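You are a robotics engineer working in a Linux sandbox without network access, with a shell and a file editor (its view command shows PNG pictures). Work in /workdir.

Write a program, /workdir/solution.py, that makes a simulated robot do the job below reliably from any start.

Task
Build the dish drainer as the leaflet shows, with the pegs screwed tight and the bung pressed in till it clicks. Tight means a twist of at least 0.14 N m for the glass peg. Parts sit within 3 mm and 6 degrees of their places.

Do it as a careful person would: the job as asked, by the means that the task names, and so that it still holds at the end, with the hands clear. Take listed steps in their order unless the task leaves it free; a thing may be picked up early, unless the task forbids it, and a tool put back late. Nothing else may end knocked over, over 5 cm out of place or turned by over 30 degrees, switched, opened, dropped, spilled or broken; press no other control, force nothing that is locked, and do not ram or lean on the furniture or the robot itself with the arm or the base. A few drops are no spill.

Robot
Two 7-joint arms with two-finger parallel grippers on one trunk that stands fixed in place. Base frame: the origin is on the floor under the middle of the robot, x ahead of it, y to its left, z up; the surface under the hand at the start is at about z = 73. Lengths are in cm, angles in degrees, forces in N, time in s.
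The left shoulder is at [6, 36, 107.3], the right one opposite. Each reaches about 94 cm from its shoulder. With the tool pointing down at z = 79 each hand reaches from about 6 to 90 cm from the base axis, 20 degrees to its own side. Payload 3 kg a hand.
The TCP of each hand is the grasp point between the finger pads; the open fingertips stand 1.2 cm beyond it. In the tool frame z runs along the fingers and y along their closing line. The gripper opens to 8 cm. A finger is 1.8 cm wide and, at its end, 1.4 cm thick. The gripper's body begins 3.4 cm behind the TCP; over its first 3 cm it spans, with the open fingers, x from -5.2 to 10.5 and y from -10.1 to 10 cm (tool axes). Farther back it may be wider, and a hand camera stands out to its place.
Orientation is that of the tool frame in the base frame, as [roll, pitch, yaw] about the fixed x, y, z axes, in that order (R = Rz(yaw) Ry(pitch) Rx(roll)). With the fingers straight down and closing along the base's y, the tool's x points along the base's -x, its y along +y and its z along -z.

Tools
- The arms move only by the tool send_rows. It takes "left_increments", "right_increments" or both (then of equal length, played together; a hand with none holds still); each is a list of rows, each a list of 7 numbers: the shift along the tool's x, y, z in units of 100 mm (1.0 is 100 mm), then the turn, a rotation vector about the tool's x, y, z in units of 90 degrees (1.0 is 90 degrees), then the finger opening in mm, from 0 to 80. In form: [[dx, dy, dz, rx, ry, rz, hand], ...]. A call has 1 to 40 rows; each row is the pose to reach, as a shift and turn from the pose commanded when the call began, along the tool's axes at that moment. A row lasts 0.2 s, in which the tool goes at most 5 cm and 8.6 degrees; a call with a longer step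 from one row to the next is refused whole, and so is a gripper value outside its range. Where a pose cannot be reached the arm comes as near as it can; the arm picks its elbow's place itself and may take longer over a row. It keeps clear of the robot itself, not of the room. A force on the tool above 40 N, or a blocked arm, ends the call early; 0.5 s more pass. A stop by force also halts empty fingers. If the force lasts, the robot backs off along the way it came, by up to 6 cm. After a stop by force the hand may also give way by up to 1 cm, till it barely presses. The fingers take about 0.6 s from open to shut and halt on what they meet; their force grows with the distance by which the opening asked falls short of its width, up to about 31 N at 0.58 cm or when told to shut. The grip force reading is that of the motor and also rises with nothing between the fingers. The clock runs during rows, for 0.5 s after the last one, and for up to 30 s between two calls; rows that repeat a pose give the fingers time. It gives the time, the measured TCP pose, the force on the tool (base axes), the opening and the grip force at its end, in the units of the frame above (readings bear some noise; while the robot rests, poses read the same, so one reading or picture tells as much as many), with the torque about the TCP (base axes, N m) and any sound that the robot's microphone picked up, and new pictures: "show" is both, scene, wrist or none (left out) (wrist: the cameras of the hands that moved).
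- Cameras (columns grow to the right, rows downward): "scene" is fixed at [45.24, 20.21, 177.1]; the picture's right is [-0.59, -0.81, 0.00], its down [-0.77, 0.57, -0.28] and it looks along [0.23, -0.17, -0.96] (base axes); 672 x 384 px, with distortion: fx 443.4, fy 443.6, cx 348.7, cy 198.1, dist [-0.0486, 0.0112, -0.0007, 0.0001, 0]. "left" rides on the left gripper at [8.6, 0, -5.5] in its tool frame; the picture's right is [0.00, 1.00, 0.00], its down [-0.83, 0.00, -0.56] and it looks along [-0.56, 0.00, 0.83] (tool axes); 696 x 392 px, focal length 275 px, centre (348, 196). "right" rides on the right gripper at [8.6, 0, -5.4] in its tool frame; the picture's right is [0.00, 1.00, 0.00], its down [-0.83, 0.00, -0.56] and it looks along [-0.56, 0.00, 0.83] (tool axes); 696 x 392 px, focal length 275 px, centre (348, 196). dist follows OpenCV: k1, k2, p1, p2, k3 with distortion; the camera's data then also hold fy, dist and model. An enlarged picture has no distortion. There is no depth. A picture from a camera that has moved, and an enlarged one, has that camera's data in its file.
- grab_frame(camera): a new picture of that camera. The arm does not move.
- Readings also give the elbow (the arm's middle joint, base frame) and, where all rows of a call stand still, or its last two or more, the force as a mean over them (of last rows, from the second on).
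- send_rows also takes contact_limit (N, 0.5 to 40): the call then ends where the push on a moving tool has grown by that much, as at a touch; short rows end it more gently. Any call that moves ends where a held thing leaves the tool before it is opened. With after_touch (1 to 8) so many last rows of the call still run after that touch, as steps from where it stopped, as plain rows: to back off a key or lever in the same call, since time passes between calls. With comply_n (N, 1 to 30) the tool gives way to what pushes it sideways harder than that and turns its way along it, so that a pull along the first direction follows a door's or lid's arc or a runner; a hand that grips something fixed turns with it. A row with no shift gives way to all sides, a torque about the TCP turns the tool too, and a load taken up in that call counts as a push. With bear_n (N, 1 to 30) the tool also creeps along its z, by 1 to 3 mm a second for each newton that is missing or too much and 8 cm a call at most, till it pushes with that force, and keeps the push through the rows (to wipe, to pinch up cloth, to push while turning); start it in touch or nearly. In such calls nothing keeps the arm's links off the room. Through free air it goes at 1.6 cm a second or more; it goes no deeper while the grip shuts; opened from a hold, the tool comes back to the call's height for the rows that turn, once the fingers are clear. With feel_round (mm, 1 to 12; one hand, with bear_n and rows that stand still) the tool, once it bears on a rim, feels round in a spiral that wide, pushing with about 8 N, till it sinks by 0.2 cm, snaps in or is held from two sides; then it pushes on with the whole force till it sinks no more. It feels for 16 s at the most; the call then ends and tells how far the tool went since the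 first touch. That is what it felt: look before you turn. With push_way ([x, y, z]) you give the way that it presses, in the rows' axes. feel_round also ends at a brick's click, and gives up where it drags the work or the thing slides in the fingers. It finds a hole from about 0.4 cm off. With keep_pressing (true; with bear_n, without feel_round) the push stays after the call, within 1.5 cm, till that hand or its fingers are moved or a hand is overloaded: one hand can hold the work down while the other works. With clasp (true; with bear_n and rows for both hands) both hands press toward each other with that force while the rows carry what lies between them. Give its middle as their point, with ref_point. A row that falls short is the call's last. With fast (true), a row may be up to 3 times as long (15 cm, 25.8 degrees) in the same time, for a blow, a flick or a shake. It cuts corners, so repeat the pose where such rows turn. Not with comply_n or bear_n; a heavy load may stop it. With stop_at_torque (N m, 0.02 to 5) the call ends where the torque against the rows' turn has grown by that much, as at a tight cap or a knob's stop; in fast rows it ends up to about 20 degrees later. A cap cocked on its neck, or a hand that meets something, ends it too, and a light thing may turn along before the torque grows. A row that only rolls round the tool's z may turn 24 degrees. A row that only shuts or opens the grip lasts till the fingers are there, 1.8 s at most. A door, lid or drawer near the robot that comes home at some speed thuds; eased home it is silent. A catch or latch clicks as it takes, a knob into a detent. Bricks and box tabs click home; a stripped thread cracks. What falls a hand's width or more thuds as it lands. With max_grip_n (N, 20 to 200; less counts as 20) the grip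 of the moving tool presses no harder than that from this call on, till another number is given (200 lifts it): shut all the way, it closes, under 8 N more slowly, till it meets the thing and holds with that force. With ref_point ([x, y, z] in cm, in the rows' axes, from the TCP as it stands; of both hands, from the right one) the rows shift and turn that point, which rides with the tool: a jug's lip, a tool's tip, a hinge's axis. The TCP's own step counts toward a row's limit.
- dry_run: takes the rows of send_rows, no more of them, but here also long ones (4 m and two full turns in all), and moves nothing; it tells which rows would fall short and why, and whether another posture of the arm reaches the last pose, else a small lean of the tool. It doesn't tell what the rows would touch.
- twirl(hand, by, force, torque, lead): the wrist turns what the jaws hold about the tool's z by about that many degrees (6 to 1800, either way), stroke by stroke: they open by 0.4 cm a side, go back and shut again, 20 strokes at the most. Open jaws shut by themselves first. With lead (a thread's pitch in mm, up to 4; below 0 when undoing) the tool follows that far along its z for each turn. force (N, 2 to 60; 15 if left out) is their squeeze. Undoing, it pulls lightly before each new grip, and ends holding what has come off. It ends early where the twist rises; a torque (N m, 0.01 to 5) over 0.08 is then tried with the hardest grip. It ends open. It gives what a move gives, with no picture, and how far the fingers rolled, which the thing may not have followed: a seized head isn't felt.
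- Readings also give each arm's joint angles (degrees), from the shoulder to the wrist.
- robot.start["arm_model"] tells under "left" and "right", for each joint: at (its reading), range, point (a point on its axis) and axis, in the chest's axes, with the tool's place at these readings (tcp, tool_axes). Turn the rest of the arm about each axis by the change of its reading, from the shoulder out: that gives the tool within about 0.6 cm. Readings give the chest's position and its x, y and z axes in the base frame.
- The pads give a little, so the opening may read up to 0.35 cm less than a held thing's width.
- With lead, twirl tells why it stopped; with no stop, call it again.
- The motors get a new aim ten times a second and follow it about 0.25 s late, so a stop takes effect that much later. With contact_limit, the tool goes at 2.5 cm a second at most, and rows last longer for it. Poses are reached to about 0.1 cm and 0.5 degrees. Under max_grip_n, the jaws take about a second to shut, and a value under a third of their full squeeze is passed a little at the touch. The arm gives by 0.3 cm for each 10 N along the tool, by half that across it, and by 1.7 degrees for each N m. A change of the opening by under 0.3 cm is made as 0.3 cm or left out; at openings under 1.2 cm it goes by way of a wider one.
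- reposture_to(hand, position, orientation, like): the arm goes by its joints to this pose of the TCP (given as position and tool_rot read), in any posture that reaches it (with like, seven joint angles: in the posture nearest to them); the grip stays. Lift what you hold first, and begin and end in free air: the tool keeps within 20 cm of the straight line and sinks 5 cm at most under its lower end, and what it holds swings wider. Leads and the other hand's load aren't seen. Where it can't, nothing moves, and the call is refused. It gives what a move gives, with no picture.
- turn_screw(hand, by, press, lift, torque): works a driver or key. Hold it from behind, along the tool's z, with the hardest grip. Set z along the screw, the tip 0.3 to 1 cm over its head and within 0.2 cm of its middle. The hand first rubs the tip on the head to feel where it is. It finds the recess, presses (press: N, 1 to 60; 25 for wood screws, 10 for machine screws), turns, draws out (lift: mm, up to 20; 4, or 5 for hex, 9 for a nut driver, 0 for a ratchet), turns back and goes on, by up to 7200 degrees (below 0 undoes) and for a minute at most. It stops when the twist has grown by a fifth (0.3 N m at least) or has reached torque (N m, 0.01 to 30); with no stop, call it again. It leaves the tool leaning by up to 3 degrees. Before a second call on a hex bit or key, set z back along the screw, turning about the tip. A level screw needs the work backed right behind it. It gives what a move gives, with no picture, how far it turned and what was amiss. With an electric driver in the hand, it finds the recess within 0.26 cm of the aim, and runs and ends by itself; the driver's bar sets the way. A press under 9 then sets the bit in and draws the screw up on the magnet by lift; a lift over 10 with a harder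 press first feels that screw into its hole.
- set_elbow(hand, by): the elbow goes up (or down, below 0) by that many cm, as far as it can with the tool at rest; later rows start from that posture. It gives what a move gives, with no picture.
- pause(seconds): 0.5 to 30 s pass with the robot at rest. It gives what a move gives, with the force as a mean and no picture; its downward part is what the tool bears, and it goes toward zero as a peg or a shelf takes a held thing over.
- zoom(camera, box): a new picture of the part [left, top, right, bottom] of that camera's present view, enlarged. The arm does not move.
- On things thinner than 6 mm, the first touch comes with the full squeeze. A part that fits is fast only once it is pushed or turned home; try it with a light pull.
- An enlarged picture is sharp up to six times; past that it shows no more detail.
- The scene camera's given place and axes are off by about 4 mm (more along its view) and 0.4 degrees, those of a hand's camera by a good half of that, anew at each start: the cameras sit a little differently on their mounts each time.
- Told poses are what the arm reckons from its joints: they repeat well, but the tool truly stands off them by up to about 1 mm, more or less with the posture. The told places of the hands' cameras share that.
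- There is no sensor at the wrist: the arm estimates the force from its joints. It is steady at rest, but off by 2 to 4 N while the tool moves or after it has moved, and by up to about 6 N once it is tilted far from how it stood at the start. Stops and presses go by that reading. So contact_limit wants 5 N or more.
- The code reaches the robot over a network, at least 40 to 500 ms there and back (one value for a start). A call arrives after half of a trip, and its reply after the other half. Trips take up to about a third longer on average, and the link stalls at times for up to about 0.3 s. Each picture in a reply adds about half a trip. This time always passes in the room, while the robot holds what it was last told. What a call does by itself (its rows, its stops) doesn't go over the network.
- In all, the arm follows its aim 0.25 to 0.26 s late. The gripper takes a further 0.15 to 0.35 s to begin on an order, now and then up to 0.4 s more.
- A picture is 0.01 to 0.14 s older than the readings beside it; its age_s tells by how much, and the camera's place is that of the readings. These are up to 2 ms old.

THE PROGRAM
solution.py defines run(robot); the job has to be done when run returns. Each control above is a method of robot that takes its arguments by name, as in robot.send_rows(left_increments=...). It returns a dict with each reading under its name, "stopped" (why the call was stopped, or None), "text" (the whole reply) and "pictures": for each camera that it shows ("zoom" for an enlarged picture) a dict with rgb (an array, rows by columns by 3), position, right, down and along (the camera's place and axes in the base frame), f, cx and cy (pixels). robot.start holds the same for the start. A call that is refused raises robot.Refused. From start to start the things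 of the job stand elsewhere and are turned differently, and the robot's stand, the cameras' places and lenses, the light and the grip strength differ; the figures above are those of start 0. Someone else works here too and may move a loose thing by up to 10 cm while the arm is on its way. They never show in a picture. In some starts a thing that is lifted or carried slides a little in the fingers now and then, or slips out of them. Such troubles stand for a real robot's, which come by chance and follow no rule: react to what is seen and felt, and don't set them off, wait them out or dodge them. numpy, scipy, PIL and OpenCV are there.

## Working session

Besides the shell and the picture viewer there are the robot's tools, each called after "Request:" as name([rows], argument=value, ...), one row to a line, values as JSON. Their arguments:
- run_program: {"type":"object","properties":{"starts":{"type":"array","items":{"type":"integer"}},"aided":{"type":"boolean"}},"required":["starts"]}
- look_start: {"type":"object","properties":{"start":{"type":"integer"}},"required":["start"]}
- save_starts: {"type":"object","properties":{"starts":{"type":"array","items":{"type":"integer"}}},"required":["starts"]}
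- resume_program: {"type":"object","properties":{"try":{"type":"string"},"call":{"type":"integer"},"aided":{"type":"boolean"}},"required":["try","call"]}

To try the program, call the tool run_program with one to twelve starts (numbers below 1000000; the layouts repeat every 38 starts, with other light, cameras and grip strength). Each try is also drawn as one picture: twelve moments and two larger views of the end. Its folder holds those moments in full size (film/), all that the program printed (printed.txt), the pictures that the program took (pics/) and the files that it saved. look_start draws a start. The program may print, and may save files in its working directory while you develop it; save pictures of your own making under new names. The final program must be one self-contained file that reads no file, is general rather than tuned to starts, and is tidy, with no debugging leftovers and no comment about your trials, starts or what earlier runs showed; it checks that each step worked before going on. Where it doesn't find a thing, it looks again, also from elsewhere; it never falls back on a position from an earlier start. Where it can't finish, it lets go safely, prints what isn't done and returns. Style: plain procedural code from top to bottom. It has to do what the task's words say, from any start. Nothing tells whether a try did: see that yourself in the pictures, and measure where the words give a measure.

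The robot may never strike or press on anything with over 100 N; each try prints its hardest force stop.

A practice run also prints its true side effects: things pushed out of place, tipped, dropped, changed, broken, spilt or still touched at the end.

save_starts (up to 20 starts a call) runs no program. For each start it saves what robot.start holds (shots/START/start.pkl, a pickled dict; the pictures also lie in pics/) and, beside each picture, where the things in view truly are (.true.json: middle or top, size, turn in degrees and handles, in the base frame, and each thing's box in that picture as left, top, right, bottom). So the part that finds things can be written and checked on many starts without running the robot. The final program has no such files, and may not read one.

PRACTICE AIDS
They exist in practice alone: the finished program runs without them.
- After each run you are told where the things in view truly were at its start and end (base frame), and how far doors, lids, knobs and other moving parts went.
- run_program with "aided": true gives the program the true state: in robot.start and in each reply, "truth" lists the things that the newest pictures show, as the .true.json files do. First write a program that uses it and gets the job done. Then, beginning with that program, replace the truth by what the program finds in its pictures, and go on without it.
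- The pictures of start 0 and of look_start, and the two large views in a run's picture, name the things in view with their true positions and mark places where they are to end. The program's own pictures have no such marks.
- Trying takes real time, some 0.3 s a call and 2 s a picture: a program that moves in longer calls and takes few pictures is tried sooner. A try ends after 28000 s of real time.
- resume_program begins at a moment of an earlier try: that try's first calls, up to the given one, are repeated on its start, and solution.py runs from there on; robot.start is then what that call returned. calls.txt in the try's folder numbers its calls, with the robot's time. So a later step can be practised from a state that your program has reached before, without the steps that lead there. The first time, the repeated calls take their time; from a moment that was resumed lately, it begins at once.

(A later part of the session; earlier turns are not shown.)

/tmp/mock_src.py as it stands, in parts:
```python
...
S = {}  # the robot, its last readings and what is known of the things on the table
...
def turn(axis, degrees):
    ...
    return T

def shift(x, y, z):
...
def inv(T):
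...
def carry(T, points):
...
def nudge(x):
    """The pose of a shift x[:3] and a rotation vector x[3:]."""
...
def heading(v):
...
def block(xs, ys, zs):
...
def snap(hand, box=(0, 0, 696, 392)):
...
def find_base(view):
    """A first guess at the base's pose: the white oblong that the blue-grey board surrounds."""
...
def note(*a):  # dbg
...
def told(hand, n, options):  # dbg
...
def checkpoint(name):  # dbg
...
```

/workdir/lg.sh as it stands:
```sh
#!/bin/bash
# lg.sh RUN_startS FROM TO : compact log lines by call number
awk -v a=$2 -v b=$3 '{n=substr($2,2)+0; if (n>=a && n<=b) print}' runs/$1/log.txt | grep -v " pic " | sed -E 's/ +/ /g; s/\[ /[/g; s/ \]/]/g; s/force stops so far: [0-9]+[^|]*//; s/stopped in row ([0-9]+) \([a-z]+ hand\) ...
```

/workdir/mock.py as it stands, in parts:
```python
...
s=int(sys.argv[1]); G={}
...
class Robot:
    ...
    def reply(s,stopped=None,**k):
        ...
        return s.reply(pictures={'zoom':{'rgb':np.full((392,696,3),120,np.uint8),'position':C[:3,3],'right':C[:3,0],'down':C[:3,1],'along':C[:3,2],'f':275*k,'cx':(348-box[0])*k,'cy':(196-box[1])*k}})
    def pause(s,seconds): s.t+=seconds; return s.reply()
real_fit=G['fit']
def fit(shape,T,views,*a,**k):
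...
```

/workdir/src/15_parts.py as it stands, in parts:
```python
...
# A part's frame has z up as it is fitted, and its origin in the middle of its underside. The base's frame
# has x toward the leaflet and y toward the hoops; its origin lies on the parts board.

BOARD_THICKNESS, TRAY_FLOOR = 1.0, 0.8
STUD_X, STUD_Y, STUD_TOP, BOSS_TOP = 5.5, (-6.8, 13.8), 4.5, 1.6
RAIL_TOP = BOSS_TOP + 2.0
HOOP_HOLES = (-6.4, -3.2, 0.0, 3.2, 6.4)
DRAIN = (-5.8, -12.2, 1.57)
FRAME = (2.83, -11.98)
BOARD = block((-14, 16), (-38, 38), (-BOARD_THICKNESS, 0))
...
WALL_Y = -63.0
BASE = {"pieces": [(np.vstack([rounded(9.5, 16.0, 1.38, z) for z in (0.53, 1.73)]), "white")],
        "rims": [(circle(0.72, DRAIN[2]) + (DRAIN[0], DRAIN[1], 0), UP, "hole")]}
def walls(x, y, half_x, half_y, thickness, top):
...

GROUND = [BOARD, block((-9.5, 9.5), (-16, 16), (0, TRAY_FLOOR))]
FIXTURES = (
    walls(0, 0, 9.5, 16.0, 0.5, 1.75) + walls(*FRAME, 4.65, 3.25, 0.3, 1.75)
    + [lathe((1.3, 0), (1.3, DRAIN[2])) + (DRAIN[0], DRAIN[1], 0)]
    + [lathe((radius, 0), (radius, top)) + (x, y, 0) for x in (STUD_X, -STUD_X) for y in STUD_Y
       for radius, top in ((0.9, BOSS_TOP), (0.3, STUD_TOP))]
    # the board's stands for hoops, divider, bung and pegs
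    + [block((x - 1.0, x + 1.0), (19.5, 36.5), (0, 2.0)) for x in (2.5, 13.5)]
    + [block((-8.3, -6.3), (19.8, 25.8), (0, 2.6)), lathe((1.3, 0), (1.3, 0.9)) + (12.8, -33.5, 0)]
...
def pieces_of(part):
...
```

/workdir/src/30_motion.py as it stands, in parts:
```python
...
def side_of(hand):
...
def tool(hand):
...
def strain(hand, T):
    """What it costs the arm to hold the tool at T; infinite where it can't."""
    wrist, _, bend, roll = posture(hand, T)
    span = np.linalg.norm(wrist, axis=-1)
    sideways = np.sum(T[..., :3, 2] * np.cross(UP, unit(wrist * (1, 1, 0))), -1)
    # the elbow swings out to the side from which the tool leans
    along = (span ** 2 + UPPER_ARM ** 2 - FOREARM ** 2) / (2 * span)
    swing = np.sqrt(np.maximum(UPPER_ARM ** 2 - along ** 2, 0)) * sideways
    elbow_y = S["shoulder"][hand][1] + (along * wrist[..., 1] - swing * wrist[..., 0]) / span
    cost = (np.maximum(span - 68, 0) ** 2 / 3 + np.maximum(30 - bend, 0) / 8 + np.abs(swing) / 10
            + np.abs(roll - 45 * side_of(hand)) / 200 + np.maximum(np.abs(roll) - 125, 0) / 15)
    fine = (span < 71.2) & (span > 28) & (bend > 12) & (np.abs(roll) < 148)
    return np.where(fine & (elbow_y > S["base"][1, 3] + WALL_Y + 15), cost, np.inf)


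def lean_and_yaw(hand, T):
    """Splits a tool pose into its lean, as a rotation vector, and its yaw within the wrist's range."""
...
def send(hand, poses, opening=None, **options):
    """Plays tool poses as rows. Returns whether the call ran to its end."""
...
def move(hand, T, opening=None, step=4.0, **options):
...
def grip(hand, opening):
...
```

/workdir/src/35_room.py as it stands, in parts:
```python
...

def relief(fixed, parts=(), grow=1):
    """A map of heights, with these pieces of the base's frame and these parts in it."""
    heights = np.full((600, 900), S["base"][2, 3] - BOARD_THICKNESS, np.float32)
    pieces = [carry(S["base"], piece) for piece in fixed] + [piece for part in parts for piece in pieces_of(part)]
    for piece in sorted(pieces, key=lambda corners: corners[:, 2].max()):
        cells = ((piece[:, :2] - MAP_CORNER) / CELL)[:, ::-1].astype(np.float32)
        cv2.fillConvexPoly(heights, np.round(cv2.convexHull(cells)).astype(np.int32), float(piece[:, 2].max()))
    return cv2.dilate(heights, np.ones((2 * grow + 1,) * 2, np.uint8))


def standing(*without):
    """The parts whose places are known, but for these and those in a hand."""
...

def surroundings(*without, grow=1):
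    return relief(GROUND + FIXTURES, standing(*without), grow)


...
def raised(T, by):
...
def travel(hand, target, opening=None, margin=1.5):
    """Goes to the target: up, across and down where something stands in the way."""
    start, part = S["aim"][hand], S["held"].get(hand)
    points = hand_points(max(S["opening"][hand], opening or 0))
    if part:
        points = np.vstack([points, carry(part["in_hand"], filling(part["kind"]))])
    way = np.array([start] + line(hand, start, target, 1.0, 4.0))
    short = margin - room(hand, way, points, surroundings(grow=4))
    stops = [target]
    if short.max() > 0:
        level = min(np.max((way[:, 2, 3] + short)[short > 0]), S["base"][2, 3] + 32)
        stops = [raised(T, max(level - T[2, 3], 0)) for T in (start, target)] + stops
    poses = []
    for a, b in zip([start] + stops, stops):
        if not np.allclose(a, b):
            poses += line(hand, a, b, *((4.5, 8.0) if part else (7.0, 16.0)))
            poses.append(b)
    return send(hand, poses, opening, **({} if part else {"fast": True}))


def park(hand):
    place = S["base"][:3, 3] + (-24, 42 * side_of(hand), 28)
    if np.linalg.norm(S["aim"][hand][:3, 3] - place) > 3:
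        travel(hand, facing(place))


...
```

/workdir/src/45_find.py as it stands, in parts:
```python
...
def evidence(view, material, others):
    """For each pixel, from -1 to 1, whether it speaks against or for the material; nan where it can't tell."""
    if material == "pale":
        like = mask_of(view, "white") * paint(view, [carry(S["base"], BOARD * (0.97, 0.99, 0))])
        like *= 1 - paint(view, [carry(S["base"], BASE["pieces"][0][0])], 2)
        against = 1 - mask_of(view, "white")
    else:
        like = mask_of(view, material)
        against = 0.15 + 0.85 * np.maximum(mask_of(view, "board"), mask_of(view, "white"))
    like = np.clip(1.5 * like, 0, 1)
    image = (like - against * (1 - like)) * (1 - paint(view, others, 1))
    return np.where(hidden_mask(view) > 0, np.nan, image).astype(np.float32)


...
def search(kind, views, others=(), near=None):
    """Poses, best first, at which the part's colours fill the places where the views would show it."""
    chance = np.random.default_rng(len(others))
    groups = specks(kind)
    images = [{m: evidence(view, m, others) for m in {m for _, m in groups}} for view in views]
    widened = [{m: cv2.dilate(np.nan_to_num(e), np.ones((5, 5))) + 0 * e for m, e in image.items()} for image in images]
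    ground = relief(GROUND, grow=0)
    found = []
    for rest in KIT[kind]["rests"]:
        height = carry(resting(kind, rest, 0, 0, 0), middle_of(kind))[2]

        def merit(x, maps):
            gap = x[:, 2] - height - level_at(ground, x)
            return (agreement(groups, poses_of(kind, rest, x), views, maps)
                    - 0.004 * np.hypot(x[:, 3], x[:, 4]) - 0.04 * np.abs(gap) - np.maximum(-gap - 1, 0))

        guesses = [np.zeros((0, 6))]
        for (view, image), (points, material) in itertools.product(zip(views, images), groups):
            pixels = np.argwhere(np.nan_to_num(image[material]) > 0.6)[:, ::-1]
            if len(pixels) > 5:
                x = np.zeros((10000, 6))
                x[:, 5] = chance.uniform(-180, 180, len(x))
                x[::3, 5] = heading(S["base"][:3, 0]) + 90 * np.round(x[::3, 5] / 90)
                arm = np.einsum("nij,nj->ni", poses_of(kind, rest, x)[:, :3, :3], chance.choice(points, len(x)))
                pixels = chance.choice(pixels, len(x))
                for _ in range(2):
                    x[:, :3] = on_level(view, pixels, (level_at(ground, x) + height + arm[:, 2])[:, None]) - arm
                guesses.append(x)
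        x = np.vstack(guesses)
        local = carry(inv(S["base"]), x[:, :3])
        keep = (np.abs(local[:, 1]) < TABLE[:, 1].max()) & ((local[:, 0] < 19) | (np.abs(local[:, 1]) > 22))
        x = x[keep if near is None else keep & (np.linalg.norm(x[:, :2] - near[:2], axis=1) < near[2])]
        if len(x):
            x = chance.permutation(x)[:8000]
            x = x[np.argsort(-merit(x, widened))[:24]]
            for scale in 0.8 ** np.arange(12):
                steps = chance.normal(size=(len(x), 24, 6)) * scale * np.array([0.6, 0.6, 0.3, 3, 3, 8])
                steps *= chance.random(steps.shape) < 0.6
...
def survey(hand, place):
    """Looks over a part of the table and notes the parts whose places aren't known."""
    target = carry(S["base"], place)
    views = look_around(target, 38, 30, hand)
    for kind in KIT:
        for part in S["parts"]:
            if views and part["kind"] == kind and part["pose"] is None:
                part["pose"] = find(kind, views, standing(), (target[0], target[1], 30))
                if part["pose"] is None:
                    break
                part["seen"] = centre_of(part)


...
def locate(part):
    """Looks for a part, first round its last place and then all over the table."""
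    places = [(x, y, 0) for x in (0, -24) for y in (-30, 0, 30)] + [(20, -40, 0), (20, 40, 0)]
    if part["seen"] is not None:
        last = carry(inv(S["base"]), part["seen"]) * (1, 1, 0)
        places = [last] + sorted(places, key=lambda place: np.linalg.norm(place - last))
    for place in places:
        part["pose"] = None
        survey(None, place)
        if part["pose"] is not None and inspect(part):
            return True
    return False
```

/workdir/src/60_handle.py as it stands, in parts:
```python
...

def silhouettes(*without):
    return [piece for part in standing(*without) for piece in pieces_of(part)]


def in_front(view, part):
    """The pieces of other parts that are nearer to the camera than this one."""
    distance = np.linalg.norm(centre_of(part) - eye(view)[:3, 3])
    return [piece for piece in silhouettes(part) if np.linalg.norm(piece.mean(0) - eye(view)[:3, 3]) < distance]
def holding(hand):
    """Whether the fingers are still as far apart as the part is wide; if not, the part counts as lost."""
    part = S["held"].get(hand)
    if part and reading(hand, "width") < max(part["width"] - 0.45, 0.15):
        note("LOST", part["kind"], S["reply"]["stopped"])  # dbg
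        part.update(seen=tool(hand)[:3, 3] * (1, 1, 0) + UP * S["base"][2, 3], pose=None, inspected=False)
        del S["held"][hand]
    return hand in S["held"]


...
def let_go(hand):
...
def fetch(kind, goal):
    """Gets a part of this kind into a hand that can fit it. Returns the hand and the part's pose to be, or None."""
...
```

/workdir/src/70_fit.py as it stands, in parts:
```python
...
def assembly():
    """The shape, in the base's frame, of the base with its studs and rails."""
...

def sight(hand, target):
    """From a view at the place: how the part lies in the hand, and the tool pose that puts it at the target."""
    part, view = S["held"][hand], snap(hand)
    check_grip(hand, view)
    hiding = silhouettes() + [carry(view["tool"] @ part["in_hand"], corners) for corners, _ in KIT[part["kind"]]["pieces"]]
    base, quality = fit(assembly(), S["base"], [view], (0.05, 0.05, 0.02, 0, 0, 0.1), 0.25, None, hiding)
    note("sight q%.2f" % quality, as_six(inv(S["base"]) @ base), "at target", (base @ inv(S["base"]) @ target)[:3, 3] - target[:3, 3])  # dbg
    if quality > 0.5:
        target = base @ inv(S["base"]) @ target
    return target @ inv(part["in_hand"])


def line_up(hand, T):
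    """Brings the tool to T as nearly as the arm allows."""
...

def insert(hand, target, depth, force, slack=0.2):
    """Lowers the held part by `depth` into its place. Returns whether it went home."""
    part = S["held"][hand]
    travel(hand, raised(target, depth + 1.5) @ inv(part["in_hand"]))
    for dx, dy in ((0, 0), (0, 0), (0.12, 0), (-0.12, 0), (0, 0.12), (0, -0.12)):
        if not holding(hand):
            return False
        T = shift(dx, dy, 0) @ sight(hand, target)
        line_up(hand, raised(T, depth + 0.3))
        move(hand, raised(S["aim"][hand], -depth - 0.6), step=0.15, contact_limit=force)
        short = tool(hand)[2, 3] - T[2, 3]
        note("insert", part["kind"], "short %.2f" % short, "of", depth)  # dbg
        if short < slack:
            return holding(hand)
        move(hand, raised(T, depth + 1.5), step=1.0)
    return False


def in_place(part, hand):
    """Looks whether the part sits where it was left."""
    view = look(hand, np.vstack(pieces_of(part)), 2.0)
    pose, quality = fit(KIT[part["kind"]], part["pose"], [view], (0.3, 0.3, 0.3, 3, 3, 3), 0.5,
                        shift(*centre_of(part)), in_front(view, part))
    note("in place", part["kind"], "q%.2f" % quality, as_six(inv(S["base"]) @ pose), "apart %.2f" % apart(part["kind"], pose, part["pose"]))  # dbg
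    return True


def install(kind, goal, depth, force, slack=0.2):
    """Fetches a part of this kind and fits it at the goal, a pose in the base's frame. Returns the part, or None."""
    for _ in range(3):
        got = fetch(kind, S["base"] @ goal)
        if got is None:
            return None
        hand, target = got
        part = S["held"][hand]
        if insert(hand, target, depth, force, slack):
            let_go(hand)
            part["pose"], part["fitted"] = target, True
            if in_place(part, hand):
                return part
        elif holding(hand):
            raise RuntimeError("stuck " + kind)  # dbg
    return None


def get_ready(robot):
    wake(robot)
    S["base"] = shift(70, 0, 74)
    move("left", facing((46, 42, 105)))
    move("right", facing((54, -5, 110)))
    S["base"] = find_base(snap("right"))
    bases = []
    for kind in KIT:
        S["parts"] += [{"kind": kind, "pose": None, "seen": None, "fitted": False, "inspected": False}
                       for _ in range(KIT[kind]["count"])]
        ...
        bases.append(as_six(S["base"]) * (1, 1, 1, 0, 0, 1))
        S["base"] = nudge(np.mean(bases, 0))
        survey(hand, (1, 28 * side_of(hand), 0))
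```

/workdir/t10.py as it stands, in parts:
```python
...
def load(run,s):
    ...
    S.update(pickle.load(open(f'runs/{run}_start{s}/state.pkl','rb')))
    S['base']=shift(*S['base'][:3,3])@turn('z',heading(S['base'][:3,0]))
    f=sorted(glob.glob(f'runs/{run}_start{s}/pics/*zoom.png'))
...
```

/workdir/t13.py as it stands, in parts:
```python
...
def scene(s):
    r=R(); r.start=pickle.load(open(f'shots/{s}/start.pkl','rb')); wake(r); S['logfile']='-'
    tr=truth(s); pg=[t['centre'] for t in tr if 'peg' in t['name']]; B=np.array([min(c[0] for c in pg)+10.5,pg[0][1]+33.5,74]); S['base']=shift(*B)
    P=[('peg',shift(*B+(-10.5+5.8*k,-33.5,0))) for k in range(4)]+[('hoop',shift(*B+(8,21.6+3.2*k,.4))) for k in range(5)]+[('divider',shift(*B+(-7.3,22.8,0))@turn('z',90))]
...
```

View /workdir/v/a.png

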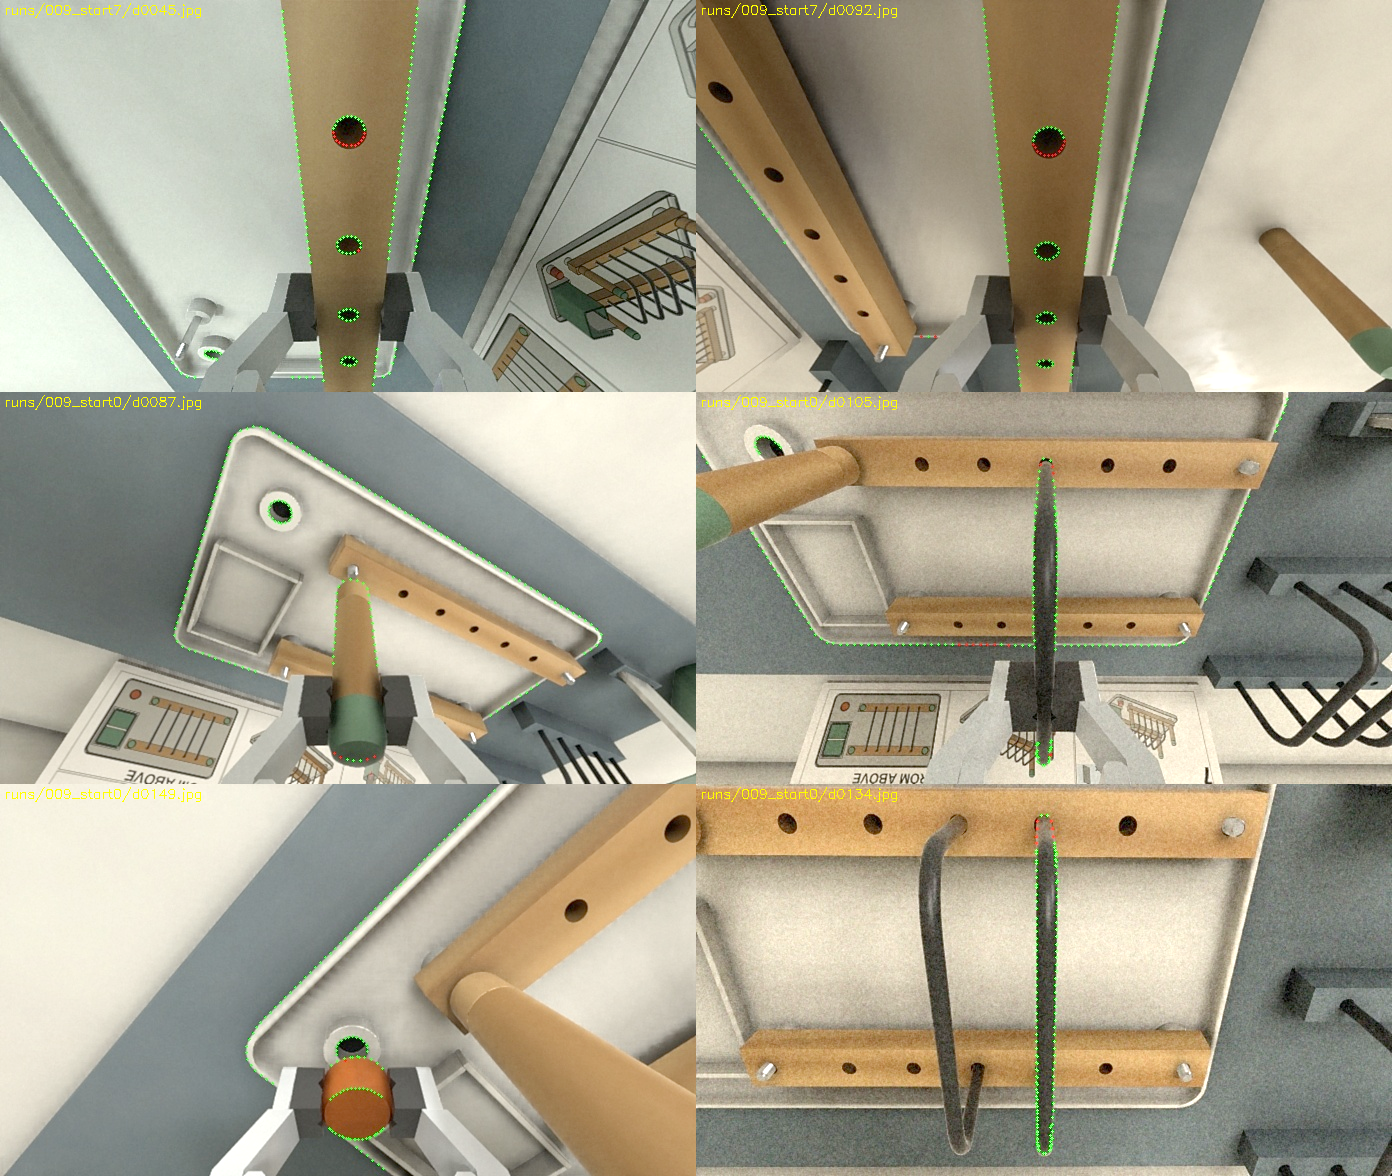

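```bash
cd /workdir
python3 - <<'E'
import re
def sub(f,*pairs):
    t=open('src/'+f).read()
    for a,b in zip(pairs[::2],pairs[1::2]):
        assert a in t,(f,a); t=t.replace(a,b)
    open('src/'+f,'w').write(t)
sub('15_parts.py','''GROUND = [BOARD, block((-9.5, 9.5), (-16, 16), (0, TRAY_FLOOR))]
FIXTURES = (
    walls(0''','''TRAY = block((-9.5, 9.5), (-16, 16), (0, TRAY_FLOOR))
ON_BASE = (
    walls(0''','''(0.3, STUD_TOP))]
    # the board's stands for hoops, divider, bung and pegs
    + [block((x - 1.0''','''(0.3, STUD_TOP))])
ON_BOARD = (
    # the board's stands for hoops, divider, bung and pegs
    [block((x - 1.0''','its origin lies on the parts board.','its origin lies on the parts board. The board\'s frame is\n# where the base stood at first.')
sub('35_room.py','''def relief(fixed, parts=(), grow=1):
    """A map of heights, with these pieces of the base's frame and these parts in it."""''','''def relief(pieces, grow=0):
    """A map of heights: the table, the board and the base's floor, and these convex pieces."""''',
'''    pieces = [carry(S["base"], piece) for piece in fixed] + [piece for part in parts for piece in pieces_of(part)]
''','''    pieces = [carry(S["board"], BOARD), carry(S["base"], TRAY)] + pieces
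''','''def surroundings(*without, grow=1):
    return relief(GROUND + FIXTURES, standing(*without), grow)''','''def silhouettes(*without):
    return [piece for part in standing(*without) for piece in pieces_of(part)]


def surroundings(*without, grow=1):
    fixed = [carry(S["base"], piece) for piece in ON_BASE] + [carry(S["board"], piece) for piece in ON_BOARD]
    return relief(fixed + silhouettes(*without), grow)''','place = S["base"][:3, 3] + (-24','place = S["board"][:3, 3] + (-24','np.full((600, 900), S["base"]','np.full((600, 900), S["board"]','S["base"][2, 3] + 32','S["board"][2, 3] + 32')
sub('60_handle.py','''def silhouettes(*without):
    return [piece for part in standing(*without) for piece in pieces_of(part)]


''','','UP * S["base"][2, 3]','UP * S["board"][2, 3]')
sub('30_motion.py','S["base"][1, 3] + WALL_Y','S["board"][1, 3] + WALL_Y')
sub('45_find.py','relief(GROUND, grow=0)','relief([])','carry(S["base"], BOARD *','carry(S["board"], BOARD *','local = carry(inv(S["base"])','local = carry(inv(S["board"])','heading(S["base"][:3, 0])','heading(S["board"][:3, 0])','target = carry(S["base"], place)','target = carry(S["board"], place)','last = carry(inv(S["base"])','last = carry(inv(S["board"])')
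sub('50_plan.py','S["base"]','S["board"]')
sub('70_fit.py','    S["base"] = shift(70, 0, 74)','    S["board"] = S["base"] = shift(70, 0, 74)','    S["base"] = find_base(snap("right"))','    S["board"] = S["base"] = find_base(snap("right"))','        S["base"] = nudge(np.mean(bases, 0))','        S["board"] = S["base"] = nudge(np.mean(bases, 0))',
'''    base, quality = fit(assembly(), S["base"], [view], (0.05, 0.05, 0.02, 0, 0, 0.1), 0.25, None, hiding)''','''    base, quality = fit(assembly(), S["base"], [view], (0.1, 0.1, 0.02, 0, 0, 0.2), 0.45, None, hiding)''',
'''    if quality > 0.5:
        target = base @ inv(S["base"]) @ target
    return target @ inv(part["in_hand"])''','''    if quality > 0.5:
        for fitted in S["parts"]:
            if fitted["fitted"]:
                fitted["pose"] = base @ inv(S["base"]) @ fitted["pose"]
        S["base"] = base
    return S["base"] @ goal @ inv(part["in_hand"])''','def sight(hand, target):','def sight(hand, goal):','"at target", (base @ inv(S["base"]) @ target)[:3, 3] - target[:3, 3])','"at target", (base @ goal - S["base"] @ goal)[:3, 3])')
t=open('src/70_fit.py').read(); a=t.index('def insert'); b=t.index('def in_place')
t=t[:a]+'''def press(hand, force, poses=None, **options):
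    """Bears straight down with this force."""
    way = [float(x) for x in -S["aim"][hand][2, :3]]
    return send(hand, poses or [S["aim"][hand]] * 3, bear_n=force, push_way=way, **options)


def insert(hand, goal, depth, force, slack=0.2):
    """Lowers the held part by `depth` into its place. Returns whether it went home."""
    part = S["held"][hand]
    travel(hand, raised(S["base"] @ goal, depth + 1.5) @ inv(part["in_hand"]))
    for _ in range(3):
        if not holding(hand):
            return False
        T = sight(hand, goal)
        line_up(hand, raised(T, depth + 0.3))
        move(hand, raised(S["aim"][hand], -depth - 0.6), step=0.15, contact_limit=7)
        for _ in range(3):
            short = tool(hand)[2, 3] - T[2, 3]
            note("insert", part["kind"], "short %.2f" % short, "of", depth)  # dbg
            if short < slack:
                press(hand, force)
                note("insert pressed", "short %.2f" % (tool(hand)[2, 3] - T[2, 3]))  # dbg
                return holding(hand)
            press(hand, force, feel_round=3)
        move(hand, raised(T, depth + 1.5), step=1.0)
    return False


'''+t[b:]
t=t.replace('''        if insert(hand, target, depth, force, slack):
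            let_go(hand)
            part["pose"], part["fitted"] = target, True''','''        goal = inv(S["base"]) @ target
        if insert(hand, goal, depth, force, slack):
            let_go(hand)
            part["pose"], part["fitted"] = S["base"] @ goal, True''')
open('src/70_fit.py','w').write(t)
t=open('t13.py').read().replace("S['base']=shift(*B)","S['board']=S['base']=shift(*B)"); open('t13.py','w').write(t)
t=open('t10.py').read().replace("    S['base']=shift(*S","    S['board']=S['base']=shift(*S"); open('t10.py','w').write(t)
t=open('mock.py').read().replace("    def pause(","    def twirl(s,**k): s.t+=50; s.w[k['hand']]=2.6; s.held.pop(k['hand'],0); return s.reply('twist')\n    def pause("); open('mock.py','w').write(t)
E
cat > e7.py <<'E'
def rail_trials():
    hand,target=fetch('rail',S['base']@shift(STUD_X,3.5,BOSS_TOP)@turn('z',90)); goal=inv(S['base'])@target; part=S['held'][hand]
    travel(hand,raised(target,4.4)@inv(part['in_hand']))
    for how in ('feel','wiggle'):
      for dx,dy,dyaw in ((.08,0,0),(0,.1,.3),(-.2,.1,0),(0,0,.8),(-.06,-.06,0)):
        T=sight(hand,goal); T=shift(dx,dy,0)@T@turn('z',dyaw)
        line_up(hand,raised(T,3.2)); move(hand,raised(S['aim'][hand],-3.5),step=.15,contact_limit=7)
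        o=[tool(hand)[2,3]-T[2,3]]
        for k in range(3):
            if o[-1]<.2: break
            if how=='feel': press(hand,15,feel_round=3)
            else:
                A=S['aim'][hand]; u=np.arange(1,31); r=.28*np.sin(np.pi*u/30)
                press(hand,6,[shift(q*np.cos(a),q*np.sin(a),0)@A@turn('z',2.5*q*np.sin(1.7*a)) for q,a in zip(r,u*1.0)])
            o.append(tool(hand)[2,3]-T[2,3])
        note('TRIAL',how,dx,dy,dyaw,np.array(o),(tool(hand)-T)[:2,3])
        move(hand,raised(S['aim'][hand],4.4-o[-1]),step=.6)
    if not insert(hand,goal,2.9,15): raise RuntimeError('stuck')
    let_go(hand); part['pose'],part['fitted']=S['base']@goal,True
def peg_test(x,y,how):
    hand,target=fetch('peg',S['base']@shift(x,y,4.0)); goal=inv(S['base'])@target; part=S['held'][hand]
    insert(hand,goal,.5,6,.25)
    if how=='twirl':
        for k in range(2):
            r=S['reply']=S['robot'].twirl(hand=hand,by=1800,force=15,torque=.2,lead=1.0); S['aim'][hand]=tool(hand); told(hand,0,'twirl')
            if r['stopped']: break
        S['opening'][hand]=3.2
    else:
        def yaw_to(y,step,**o):
            a=lean_and_yaw(hand,S['aim'][hand])[6]; n=int(abs(y-a)/step)+1; A=S['aim'][hand]
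            return send(hand,[A@turn('z',(a-y)*k/n) for k in range(1,n+1)],**o)
        mid=heading(tool(hand)[:3,3]-S['shoulder'][hand])-45*side_of(hand)
        for k in range(9):
            grip(hand,3.0); yaw_to(mid+120,22); grip(hand,0)
            if not yaw_to(mid-120,12,stop_at_torque=.1): break
        for k in range(3): yaw_to(lean_and_yaw(hand,S['aim'][hand])[6]-20,1.5,stop_at_torque=.2)
    let_go(hand); part['pose'],part['fitted']=S['base']@goal,True
    in_place(part,hand)
def run(robot):
    try:
        get_ready(robot); checkpoint('ready')
        rail_trials()
        install('rail',shift(-STUD_X,3.5,BOSS_TOP)@turn('z',90),STUD_TOP-BOSS_TOP,15)
        checkpoint('rails')
        peg_test(-STUD_X,STUD_Y[0],'twirl'); peg_test(-STUD_X,STUD_Y[1],'own')
        checkpoint('peg')
        for y in HOOP_HOLES[2:3]: install('hoop',shift(0,3.5+y,RAIL_TOP-1.4),1.4,20,0.5)
        checkpoint('hoops')
        install('bung',shift(*DRAIN[:2],DRAIN[2]-0.77),0.77,28,0.3)
        checkpoint('bung')
        install('holder',shift(*FRAME,TRAY_FLOOR),0.95,12,0.5)
        checkpoint('holder')
        install('divider',shift(*FRAME,TRAY_FLOOR+0.3)@turn('z',90),8.7,10,1.0)
        checkpoint('divider')
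    except Exception:
        note(traceback.format_exc()); print(traceback.format_exc()[-200:])
E
python3 mock.py 7 e7.py; python3 build.py e7.py; grep -h " [rl] [0-9]" runs/009_start0/log.txt | sed -E 's/.* T (\[[^]]*\]).*/\1/' | sed -n '20,60p' | tr '\n' ' '
```

```text
sim 406 s, calls 221, cpu 16 s strained rows: 0
[0.   0.05 0.03] [0.01 0.01 0.01] [0.07 0.38 0.16] [-0.09 -0.08 -0.19] [-0.04  0.01 -0.17] [-0.1   0.07  0.  ] [-0.04 -0.1   0.16] [-0.03 -0.09  0.15] [-0.22  0.11  0.01] [-0.05 -0.04  0.26] [-0.03 -0.04  0.27] [-0.07  0.32  0.3 ] [-0.06  0.28  0.3 ] [0.28 0.1  0.08] [-0.25  0.18 -0.07] [ 0.2   0.18 -0.1 ] [0.18 0.29 0.32] [0.14 0.33 0.22] [0.21 0.1  0.11] [ 0.1   0.19 -0.03] [0.17 0.15 0.22] [ 0.07  0.16 -0.07] [ 0.02  0.14 -0.03] [ 0.16 -0.01  0.02] [0.28 0.05 0.13] [ 0.01 -0.1   0.03] [0.16 0.35 0.25] [0.13 0.28 0.1 ] [-0.07  0.39  0.05] [0.21 0.2  0.22] [ 0.14  0.12 -0.15] [ 0.06 -0.09  0.22] [ 0.07 -0.11  0.21] [ 0.21  0.22 -0.01] [-0.05  0.02 -0.24] [0.14 0.17 0.17] [0.32 0.   0.26] [0.3  0.02 0.17] [ 0.15  0.18 -0.42] [ 0.06 -0.04  0.08] [-0.06 -0.07  0.13] 
```

Request:
run_program(starts=[7,0])

```text
start 7: the program ran to its end; ended at 942 s after 430 calls; force stops 2, the hardest at 40 N; side effects: drainer bung is still touched; pressed on wallx- with the arm or base; picture: runs/010_start7/film.png
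truly, at the start (base frame, cm): beech rail middle [60.6, -16.8, 75.0], turned -179.0 degrees; beech rail middle [67.5, -23.5, 75.0], turned 0.0 degrees; plate hoop middle [74.5, 37.9, 78.8], turned -90.0 degrees; plate hoop middle [74.5, 34.7, 78.8], turned -90.0 degrees; plate hoop middle [74.5, 31.5, 78.8], turned -90.0 degrees; plate hoop middle [74.5, 28.3, 78.8], turned -90.0 degrees; plate hoop middle [74.5, 25.1, 78.8], turned -90.0 degrees; cutlery holder middle [56.7, 38.0, 78.5], turned 89.0 degrees; cutlery divider middle [59.2, 26.3, 79.2], turned -90.0 degrees; glass peg middle [56.0, -30.0, 78.3], turned 90.0 degrees; glass peg middle [61.8, -30.0, 78.3], turned 90.0 degrees; glass peg middle [67.6, -30.0, 78.3], turned 90.0 degrees; glass peg middle [73.4, -30.0, 78.3], turned 90.0 degrees; drain bung middle [82.1, -25.0, 75.1], turned 26.0 degrees; drainer base middle [66.5, 3.5, 76.2], turned -90.0 degrees; grey parts board middle [67.5, 3.5, 74.8], turned -90.0 degrees
truly, at the end (base frame, cm): beech rail middle [72.3, 9.0, 76.6], turned 85.0 degrees; beech rail middle [61.4, 10.1, 76.6], turned 85.0 degrees; plate hoop middle [74.5, 38.0, 78.8], turned -90.0 degrees; plate hoop middle [66.8, 9.6, 80.6], turned -96.0 degrees; plate hoop middle [74.5, 31.6, 78.8], turned -90.0 degrees; plate hoop middle [74.5, 28.4, 78.8], turned -90.0 degrees; plate hoop middle [74.5, 25.2, 78.8], turned -90.0 degrees; cutlery holder middle [56.7, 38.1, 78.5], turned 89.0 degrees; cutlery divider middle [59.2, 26.4, 79.2], turned -90.0 degrees; glass peg middle [56.1, -29.9, 78.3], turned 90.0 degrees; glass peg middle [61.9, -29.9, 78.3], turned 90.0 degrees; glass peg middle [60.4, -0.2, 81.9], turned 79.0 degrees; glass peg middle [62.3, 20.3, 82.3],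 turned 67.0 degrees; drain bung middle [59.9, -8.1, 77.6], turned 173.0 degrees; drainer base middle [66.5, 6.0, 76.2], turned -95.0 degrees; grey parts board middle [67.5, 3.6, 74.8], turned -90.0 degrees
^^^^^^^^^^^^^^^^^^^^^^^^^^^^^^^^^^^^^^^^^^^
  File "solution.py", line 1327, in install
    raise RuntimeError("stuck " + kind)  # dbg
    ^^^^^^^^^^^^^^^^^^^^^^^^^^^^^^^^^^^
RuntimeError: stuck bung

start 0: the program ran to its end; ended at 689 s after 398 calls; force stops 0; side effects: none; picture: runs/010_start0/film.png
truly, at the start (base frame, cm): beech rail middle [72.5, -22.7, 75.0], turned 0.0 degrees; beech rail middle [80.1, -30.2, 75.0], turned 5.0 degrees; plate hoop middle [79.5, 32.9, 78.8], turned -90.0 degrees; plate hoop middle [79.5, 29.7, 78.8], turned -90.0 degrees; plate hoop middle [79.5, 26.5, 78.8], turned -90.0 degrees; plate hoop middle [79.5, 23.3, 78.8], turned -90.0 degrees; plate hoop middle [79.5, 20.1, 78.8], turned -90.0 degrees; cutlery holder middle [61.3, 32.1, 78.5], turned -29.0 degrees; cutlery divider middle [64.2, 21.3, 79.2], turned -90.0 degrees; glass peg middle [61.0, -35.0, 78.3], turned 90.0 degrees; glass peg middle [66.8, -35.0, 78.3], turned 90.0 degrees; glass peg middle [72.6, -35.0, 78.3], turned 90.0 degrees; glass peg middle [78.4, -35.0, 78.3], turned 90.0 degrees; drain bung middle [75.4, -38.7, 75.1], turned 101.0 degrees; drainer base middle [71.5, -1.5, 76.2], turned -90.0 degrees; grey parts board middle [72.5, -1.5, 74.8], turned -90.0 degrees
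truly, at the end (base frame, cm): beech rail middle [76.9, 2.0, 76.7], turned 90.0 degrees; beech rail middle [66.0, 2.3, 76.7], turned 90.0 degrees; plate hoop middle [79.5, 32.9, 78.8], turned -90.0 degrees; plate hoop middle [79.5, 29.7, 78.8], turned -90.0 degrees; plate hoop middle [79.5, 26.5, 78.8], turned -90.0 degrees; plate hoop middle [79.5, 23.3, 78.8], turned -90.0 degrees; plate hoop middle [79.5, 20.1, 78.8], turned -90.0 degrees; cutlery holder middle [61.3, 32.1, 78.5], turned -29.0 degrees; cutlery divider middle [64.2, 21.3, 79.2], turned -90.0 degrees; glass peg middle [61.0, -35.0, 78.3], turned 90.0 degrees; glass peg middle [66.8, -35.0, 78.3], turned 90.0 degrees; glass peg middle [72.6, -35.0, 78.3], turned 90.0 degrees; glass peg middle [78.4, -35.0, 78.3], turned 90.0 degrees; drain bung middle [75.4, -38.7, 75.1], turned 101.0 degrees; drainer base middle [70.6, -2.3, 76.2], turned -82.0 degrees; grey parts board middle [72.5, -1.5, 74.8], turned -90.0 degrees
", line 1390, in peg_test
    hand,target=fetch('peg',S['base']@shift(x,y,4.0)); goal=inv(S['base'])@target; part=S['held'][hand]
    ^^^^^^^^^^^
TypeError: cannot unpack non-iterable NoneType object
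```

```bash
cd /workdir && for s in 7 0; do grep -E "TRIAL|CHECK|insert|in place|LOST" runs/010_start$s/log.txt | cut -c1-130; done; grep -E "feel_round" runs/010_start7/log.txt | head -4 | sed -E 's/.*feel_round.: 3\}//' | cut -c1-500
```

```text
57.0 #37 CHECKPOINT ready call 37
116.4 #50 TRIAL feel 0.08 0 0 [ 2.95  1.32 -0.01] [0.16 0.15]
130.3 #59 TRIAL feel 0 0.1 0.3 [2.48 0.02] [-0.17 -0.2 ]
158.6 #66 TRIAL feel -0.2 0.1 0 [2.94 1.94 0.01] [-0.15 -0.53]
176.4 #76 TRIAL feel 0 0 0.8 [ 2.91  1.36 -0.  ] [-0.18 -0.34]
189.1 #83 TRIAL feel -0.06 -0.06 0 [ 2. -0.] [-0.   -0.18]
209.2 #91 TRIAL wiggle 0.08 0 0 [2.88 0.84 0.02] [0.05 0.06]
225.2 #100 TRIAL wiggle 0 0.1 0.3 [2.01 0.03] [-0.01 -0.01]
239.3 #106 TRIAL wiggle -0.2 0.1 0 [2.03 0.02] [0.06 0.01]
261.2 #116 TRIAL wiggle 0 0 0.8 [2.43 1.42 0.05] [0.1 0. ]
275.6 #123 TRIAL wiggle -0.06 -0.06 0 [ 2.02 -0.01] [0.06 0.  ]
285.6 #132 insert rail short 2.83 of 2.9
290.9 #133 insert rail short 0.01 of 2.9
292.0 #134 insert pressed short 0.00
326.2 #155 LOST rail stopped in row 4 (right hand): the held thing left the tool; the commanded pose is now the measured one
365.2 #182 insert rail short 2.85 of 2.9
367.6 #183 insert rail short 1.98 of 2.9
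371.9 #184 insert rail short -0.04 of 2.9
373.1 #185 insert pressed short -0.04
375.8 #188 in place rail q0.97 [-5.51  3.45  1.61 -0.09 -0.05 90.17] apart 0.07
375.8 #188 CHECKPOINT rails call 188
574.4 #341 insert peg short -0.34 of 0.5
575.5 #342 insert pressed short -0.34
692.4 #347 in place peg q0.78 [-5.82 -6.96  3.23 -1.65  2.48 29.33] apart 0.84
709.0 #358 insert peg short -0.30 of 0.5
710.1 #359 insert pressed short -0.30
730.7 #370 in place peg q0.82 [-5.54 14.18  3.83  0.29  0.04 44.53] apart 0.42
730.7 #370 CHECKPOINT peg call 370
754.5 #385 insert hoop short 0.04 of 1.4
755.6 #386 insert pressed short -0.02
758.8 #389 in place hoop q0.91 [  0.17   3.56   2.32  -1.99  -0.6  179.68] apart 0.30
758.8 #389 CHECKPOINT hoops call 389
789.1 #407 insert bung short 0.97 of 0.77
806.3 #408 insert bung short 0.59 of 0.77
823.5 #409 insert bung short 0.44 of 0.77
845.2 #415 insert bung short 0.57 of 0.77
862.4 #416 insert bung short 0.50 of 0.77
879.1 #417 insert bung short 0.47 of 0.77
890.2 #426 insert bung short 0.59 of 0.77
907.4 #427 insert bung short 0.46 of 0.77
924.1 #428 insert bung short 0.49 of 0.77
56.2 #37 CHECKPOINT ready call 37
106.2 #53 TRIAL feel 0.08 0 0 [ 2.87  1.98 -0.03] [-0.01 -0.2 ]
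125.5 #63 TRIAL feel 0 0.1 0.3 [ 2.88  1.24 -0.05] [-0.02 -0.55]
171.3 #73 TRIAL feel -0.2 0.1 0 [2.87 2.81 1.82 1.64] [ 0.23 -0.87]
205.2 #83 TRIAL feel 0 0 0.8 [2.71 3.3  0.13] [0.14 0.27]
239.6 #93 TRIAL feel -0.06 -0.06 0 [1.8  1.78 0.03] [-0.23  0.32]
266.1 #100 TRIAL wiggle 0.08 0 0 [1.82 1.82 1.82 1.81] [0.05 0.04]
281.0 #109 TRIAL wiggle 0 0.1 0.3 [2.65 0.19] [0.03 0.06]
294.6 #116 TRIAL wiggle -0.2 0.1 0 [2.6  0.07] [ 0.07 -0.03]
311.9 #125 TRIAL wiggle 0 0 0.8 [1.27 0.06] [0.   0.03]
324.1 #133 TRIAL wiggle -0.06 -0.06 0 [0.11] [0.01 0.08]
336.6 #142 insert rail short 1.28 of 2.9
341.4 #143 insert rail short 0.06 of 2.9
342.6 #144 insert pressed short 0.06
399.6 #179 insert rail short 0.12 of 2.9
400.7 #180 insert pressed short 0.11
403.9 #183 in place rail q1.00 [ -5.42   3.71   1.73   0.22   0.48 -89.54] apart 0.31
403.9 #183 CHECKPOINT rails call 183
 the left tool went since the first touch: [-0.27, 0.17, -1.6] | stopped in row 3 (left hand): it sank and bears again, or is held from two sides; the commanded pose is now the measured one
 the left tool went since the first touch: [0.36, 0.07, -0.04]
 the left tool went since the first touch: [-0.16, -0.1, -2.45] | stopped in row 3 (left hand): it sank and bears again, or is held from two sides; the commanded pose is now the measured one
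 the left tool went since the first touch: [-0.09, -0.19, -0.99] | stopped in row 3 (left hand): it sank and bears again, or is held from two sides; the commanded pose is now the measured one
```

```bash
cd /workdir && ./lg.sh 010_start7 134 341 | grep -E "find|take|leg|LOST|clear|stopped" | awk '!(/find/ && NF==5)' | cut -c1-210 | head -50; ./lg.sh 010_start7 152 156 200
```

```text
295.6 #136 clear way peg [67.5 -29.92 78.3] True
302.0 #139 take peg right q0.82 [-0.02 -0.02 0 0 0 11.81] [67.51 -29.95 74.]
317.1 #149 leg rail right 5.8 True [67.43 -23.45 75.8 0 0 0 0.04] [61.4 7.14 77.41 0 0 0 89.48]
320.2 #151 take rail right q0.98 [0.06 0.01 0 0 0 -0.07] [67.49 -23.44 74.]
326.2 #155 r 4 [67.5 -23.51 78.75] tilt0 e [0.01 -0.07 -0.05] [0.2 0.1 0] F [-1.1 0.4 0.5] w 0.0 stopped in row 4 (right hand): the held thing left the tool; the commanded pose is now the measured one
326.2 #155 LOST rail stopped in row 4 (right hand): the held thing left the tool; the commanded pose is now the measured one
332.7 #161 find rail 1.99 [67.42 -23.64 75.] [0 0 1.] yaw -180.0
343.3 #168 find rail 2.19 [67.38 -23.64 75.12] [0 0 1.] yaw -0.0
343.3 #168 leg rail right 5.7 True [67.38 -23.64 75.62 -0.08 0.13 0 -0.03] [61.4 7.14 77.11 0 0 0 89.48]
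349.4 #170 take rail right q0.98 [0.1 -0.03 -0.13 0.08 -0.13 0] [67.47 -23.67 74.]
375.8 #188 leg peg right 4.0 True [73.25 -29.9 81.3 0 0 0 6.54] [61.02 -3.1 85.52 0 0 0 29.47]
379.3 #190 take peg right q0.88 [-0.01 -0.14 0.21 -0.84 -0.22 5.34] [73.39 -29.94 74.02]
390.8 #200 find peg 1.25 [73.28 -29.92 78.22] [0 0 1.] yaw 105.6
400.1 #207 find peg 1.35 [73.27 -29.98 78.3] [0 0 1.] yaw 111.5
400.1 #207 leg peg right 4.0 True [73.27 -29.98 81.5 0 0 0 6.51] [61.02 -3.1 85.52 0 0 0 29.47]
404.3 #209 take peg right q0.80 [0.02 -0.01 0 0 0 -4.] [73.27 -29.96 74.]
415.9 #219 find peg 1.28 [73.29 -29.93 78.3] [0 0 1.] yaw 107.8
424.5 #226 find peg 1.38 [73.26 -29.95 78.3] [0 0 1.] yaw 114.4
424.5 #226 leg peg right 4.0 True [73.26 -29.95 81.5 0 0 0 9.43] [61.02 -3.1 85.52 0 0 0 29.47]
428.4 #228 take peg right q0.91 [-0.06 -0.1 0.03 -0.87 0.17 -0.34] [73.38 -29.96 74.03]
439.9 #238 find peg 1.22 [73.29 -29.94 78.2] [0 0 1.] yaw 122.9
448.4 #245 find peg 1.37 [73.29 -29.97 78.3] [0 0 1.] yaw 114.3
448.4 #245 leg peg right 4.0 True [73.29 -29.97 81.5 0 0 0 9.29] [61.02 -3.1 85.52 0 0 0 29.47]
451.6 #247 take peg right q0.92 [-0.03 -0.06 0.06 -0.92 0.21 -0.31] [73.36 -29.97 74.06]
463.1 #257 find peg 1.20 [73.31 -29.93 78.19] [0 0 1.] yaw 132.4
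472.3 #264 find peg 1.39 [73.29 -29.99 78.3] [0 0 1.] yaw 77.1
472.3 #264 leg peg right 4.0 True [73.29 -29.99 81.5 0 0 0 2.14] [61.02 -3.1 85.52 0 0 0 29.47]
476.3 #266 take peg right q0.89 [0.02 -0.11 0.02 -0.78 -0.29 -2.22] [73.39 -30 74.02]
487.5 #276 find peg 1.27 [73.31 -29.98 78.3] [0 0 1.] yaw 129.7
496.3 #283 find peg 1.36 [73.28 -29.97 78.3] [0 0 1.] yaw 98.4
496.3 #283 leg peg right 4.0 True [73.28 -29.97 81.5 0 0 0 8.38] [61.02 -3.1 85.52 0 0 0 29.47]
500.5 #285 take peg right q0.79 [-0.05 -0.02 0 0 0 -6.47] [73.31 -30.02 74.]
511.6 #295 find peg 1.32 [73.28 -29.95 78.3] [0 0 1.] yaw 118.8
520.7 #302 find peg 1.40 [73.29 -29.99 78.3] [0 0 1.] yaw 103.8
520.7 #302 leg peg right 4.0 True [45.5 11.54 80.5 0 0 0 45.] [61.02 -3.1 85.52 0 0 0 29.47]
525.0 #304 take peg right q0.80 [-0.22 0.03 0 0 0 14.74] [45.32 11.4 73.]
543.1 #317 find peg 1.20 [45.56 11.37 77.3] [0 0 1.] yaw 159.5
553.4 #326 find peg 1.43 [45.56 11.38 77.11] [0 0 1.] yaw -174.9
553.4 #326 leg peg right 4.0 True [45.56 11.38 80.31 0 0 0 50.14] [61.02 -3.1 85.52 0 0 0 29.47]
560.3 #329 take peg right q0.80 [0.24 -0.05 0.19 0 0 -6.22] [45.32 11.41 73.]
322.1 #152 r 2 [67.5 -23.5 78.78] tilt0 e [0.01 -0.06 -0.02] [0.2 0 0] F [-0.6 2. -0.5] w 3.65 
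323.8 #153 r 6 [67.49 -23.5 75.76] tilt0 e [0 -0.06 -0.04] [0.2 0.1 0] F [-0.7 1.5 0.2] w 3.65 {'contact_limit': 8} 
324.8 #154 r 1 [67.49 -23.51 75.76] tilt0 e [0 -0.07 -0.04] [0.2 0 0] F [-0.7 1.5 0.2] w 2.18 
326.2 #155 r 4 [67.5 -23.51 78.75] tilt0 e [0.01 -0.07 -0.05] [0.2 0.1 0] F [-1.1 0.4 0.5] w 0.0 stopped in row 4 (right hand): the held thing left the tool; the commanded pose is now the measured one
326.2 #155 LOST rail stopped in row 4 (right hand): the held thing left the tool; the commanded pose is now the measured one
328.7 #156 r 9 [65.33 -10.99 99.92] tilt0 e [-0.03 0.07 0] [0 0.2 -0.1] F [-0.6 1.3 -0.2] w 7.97 {'fast': True} 
```

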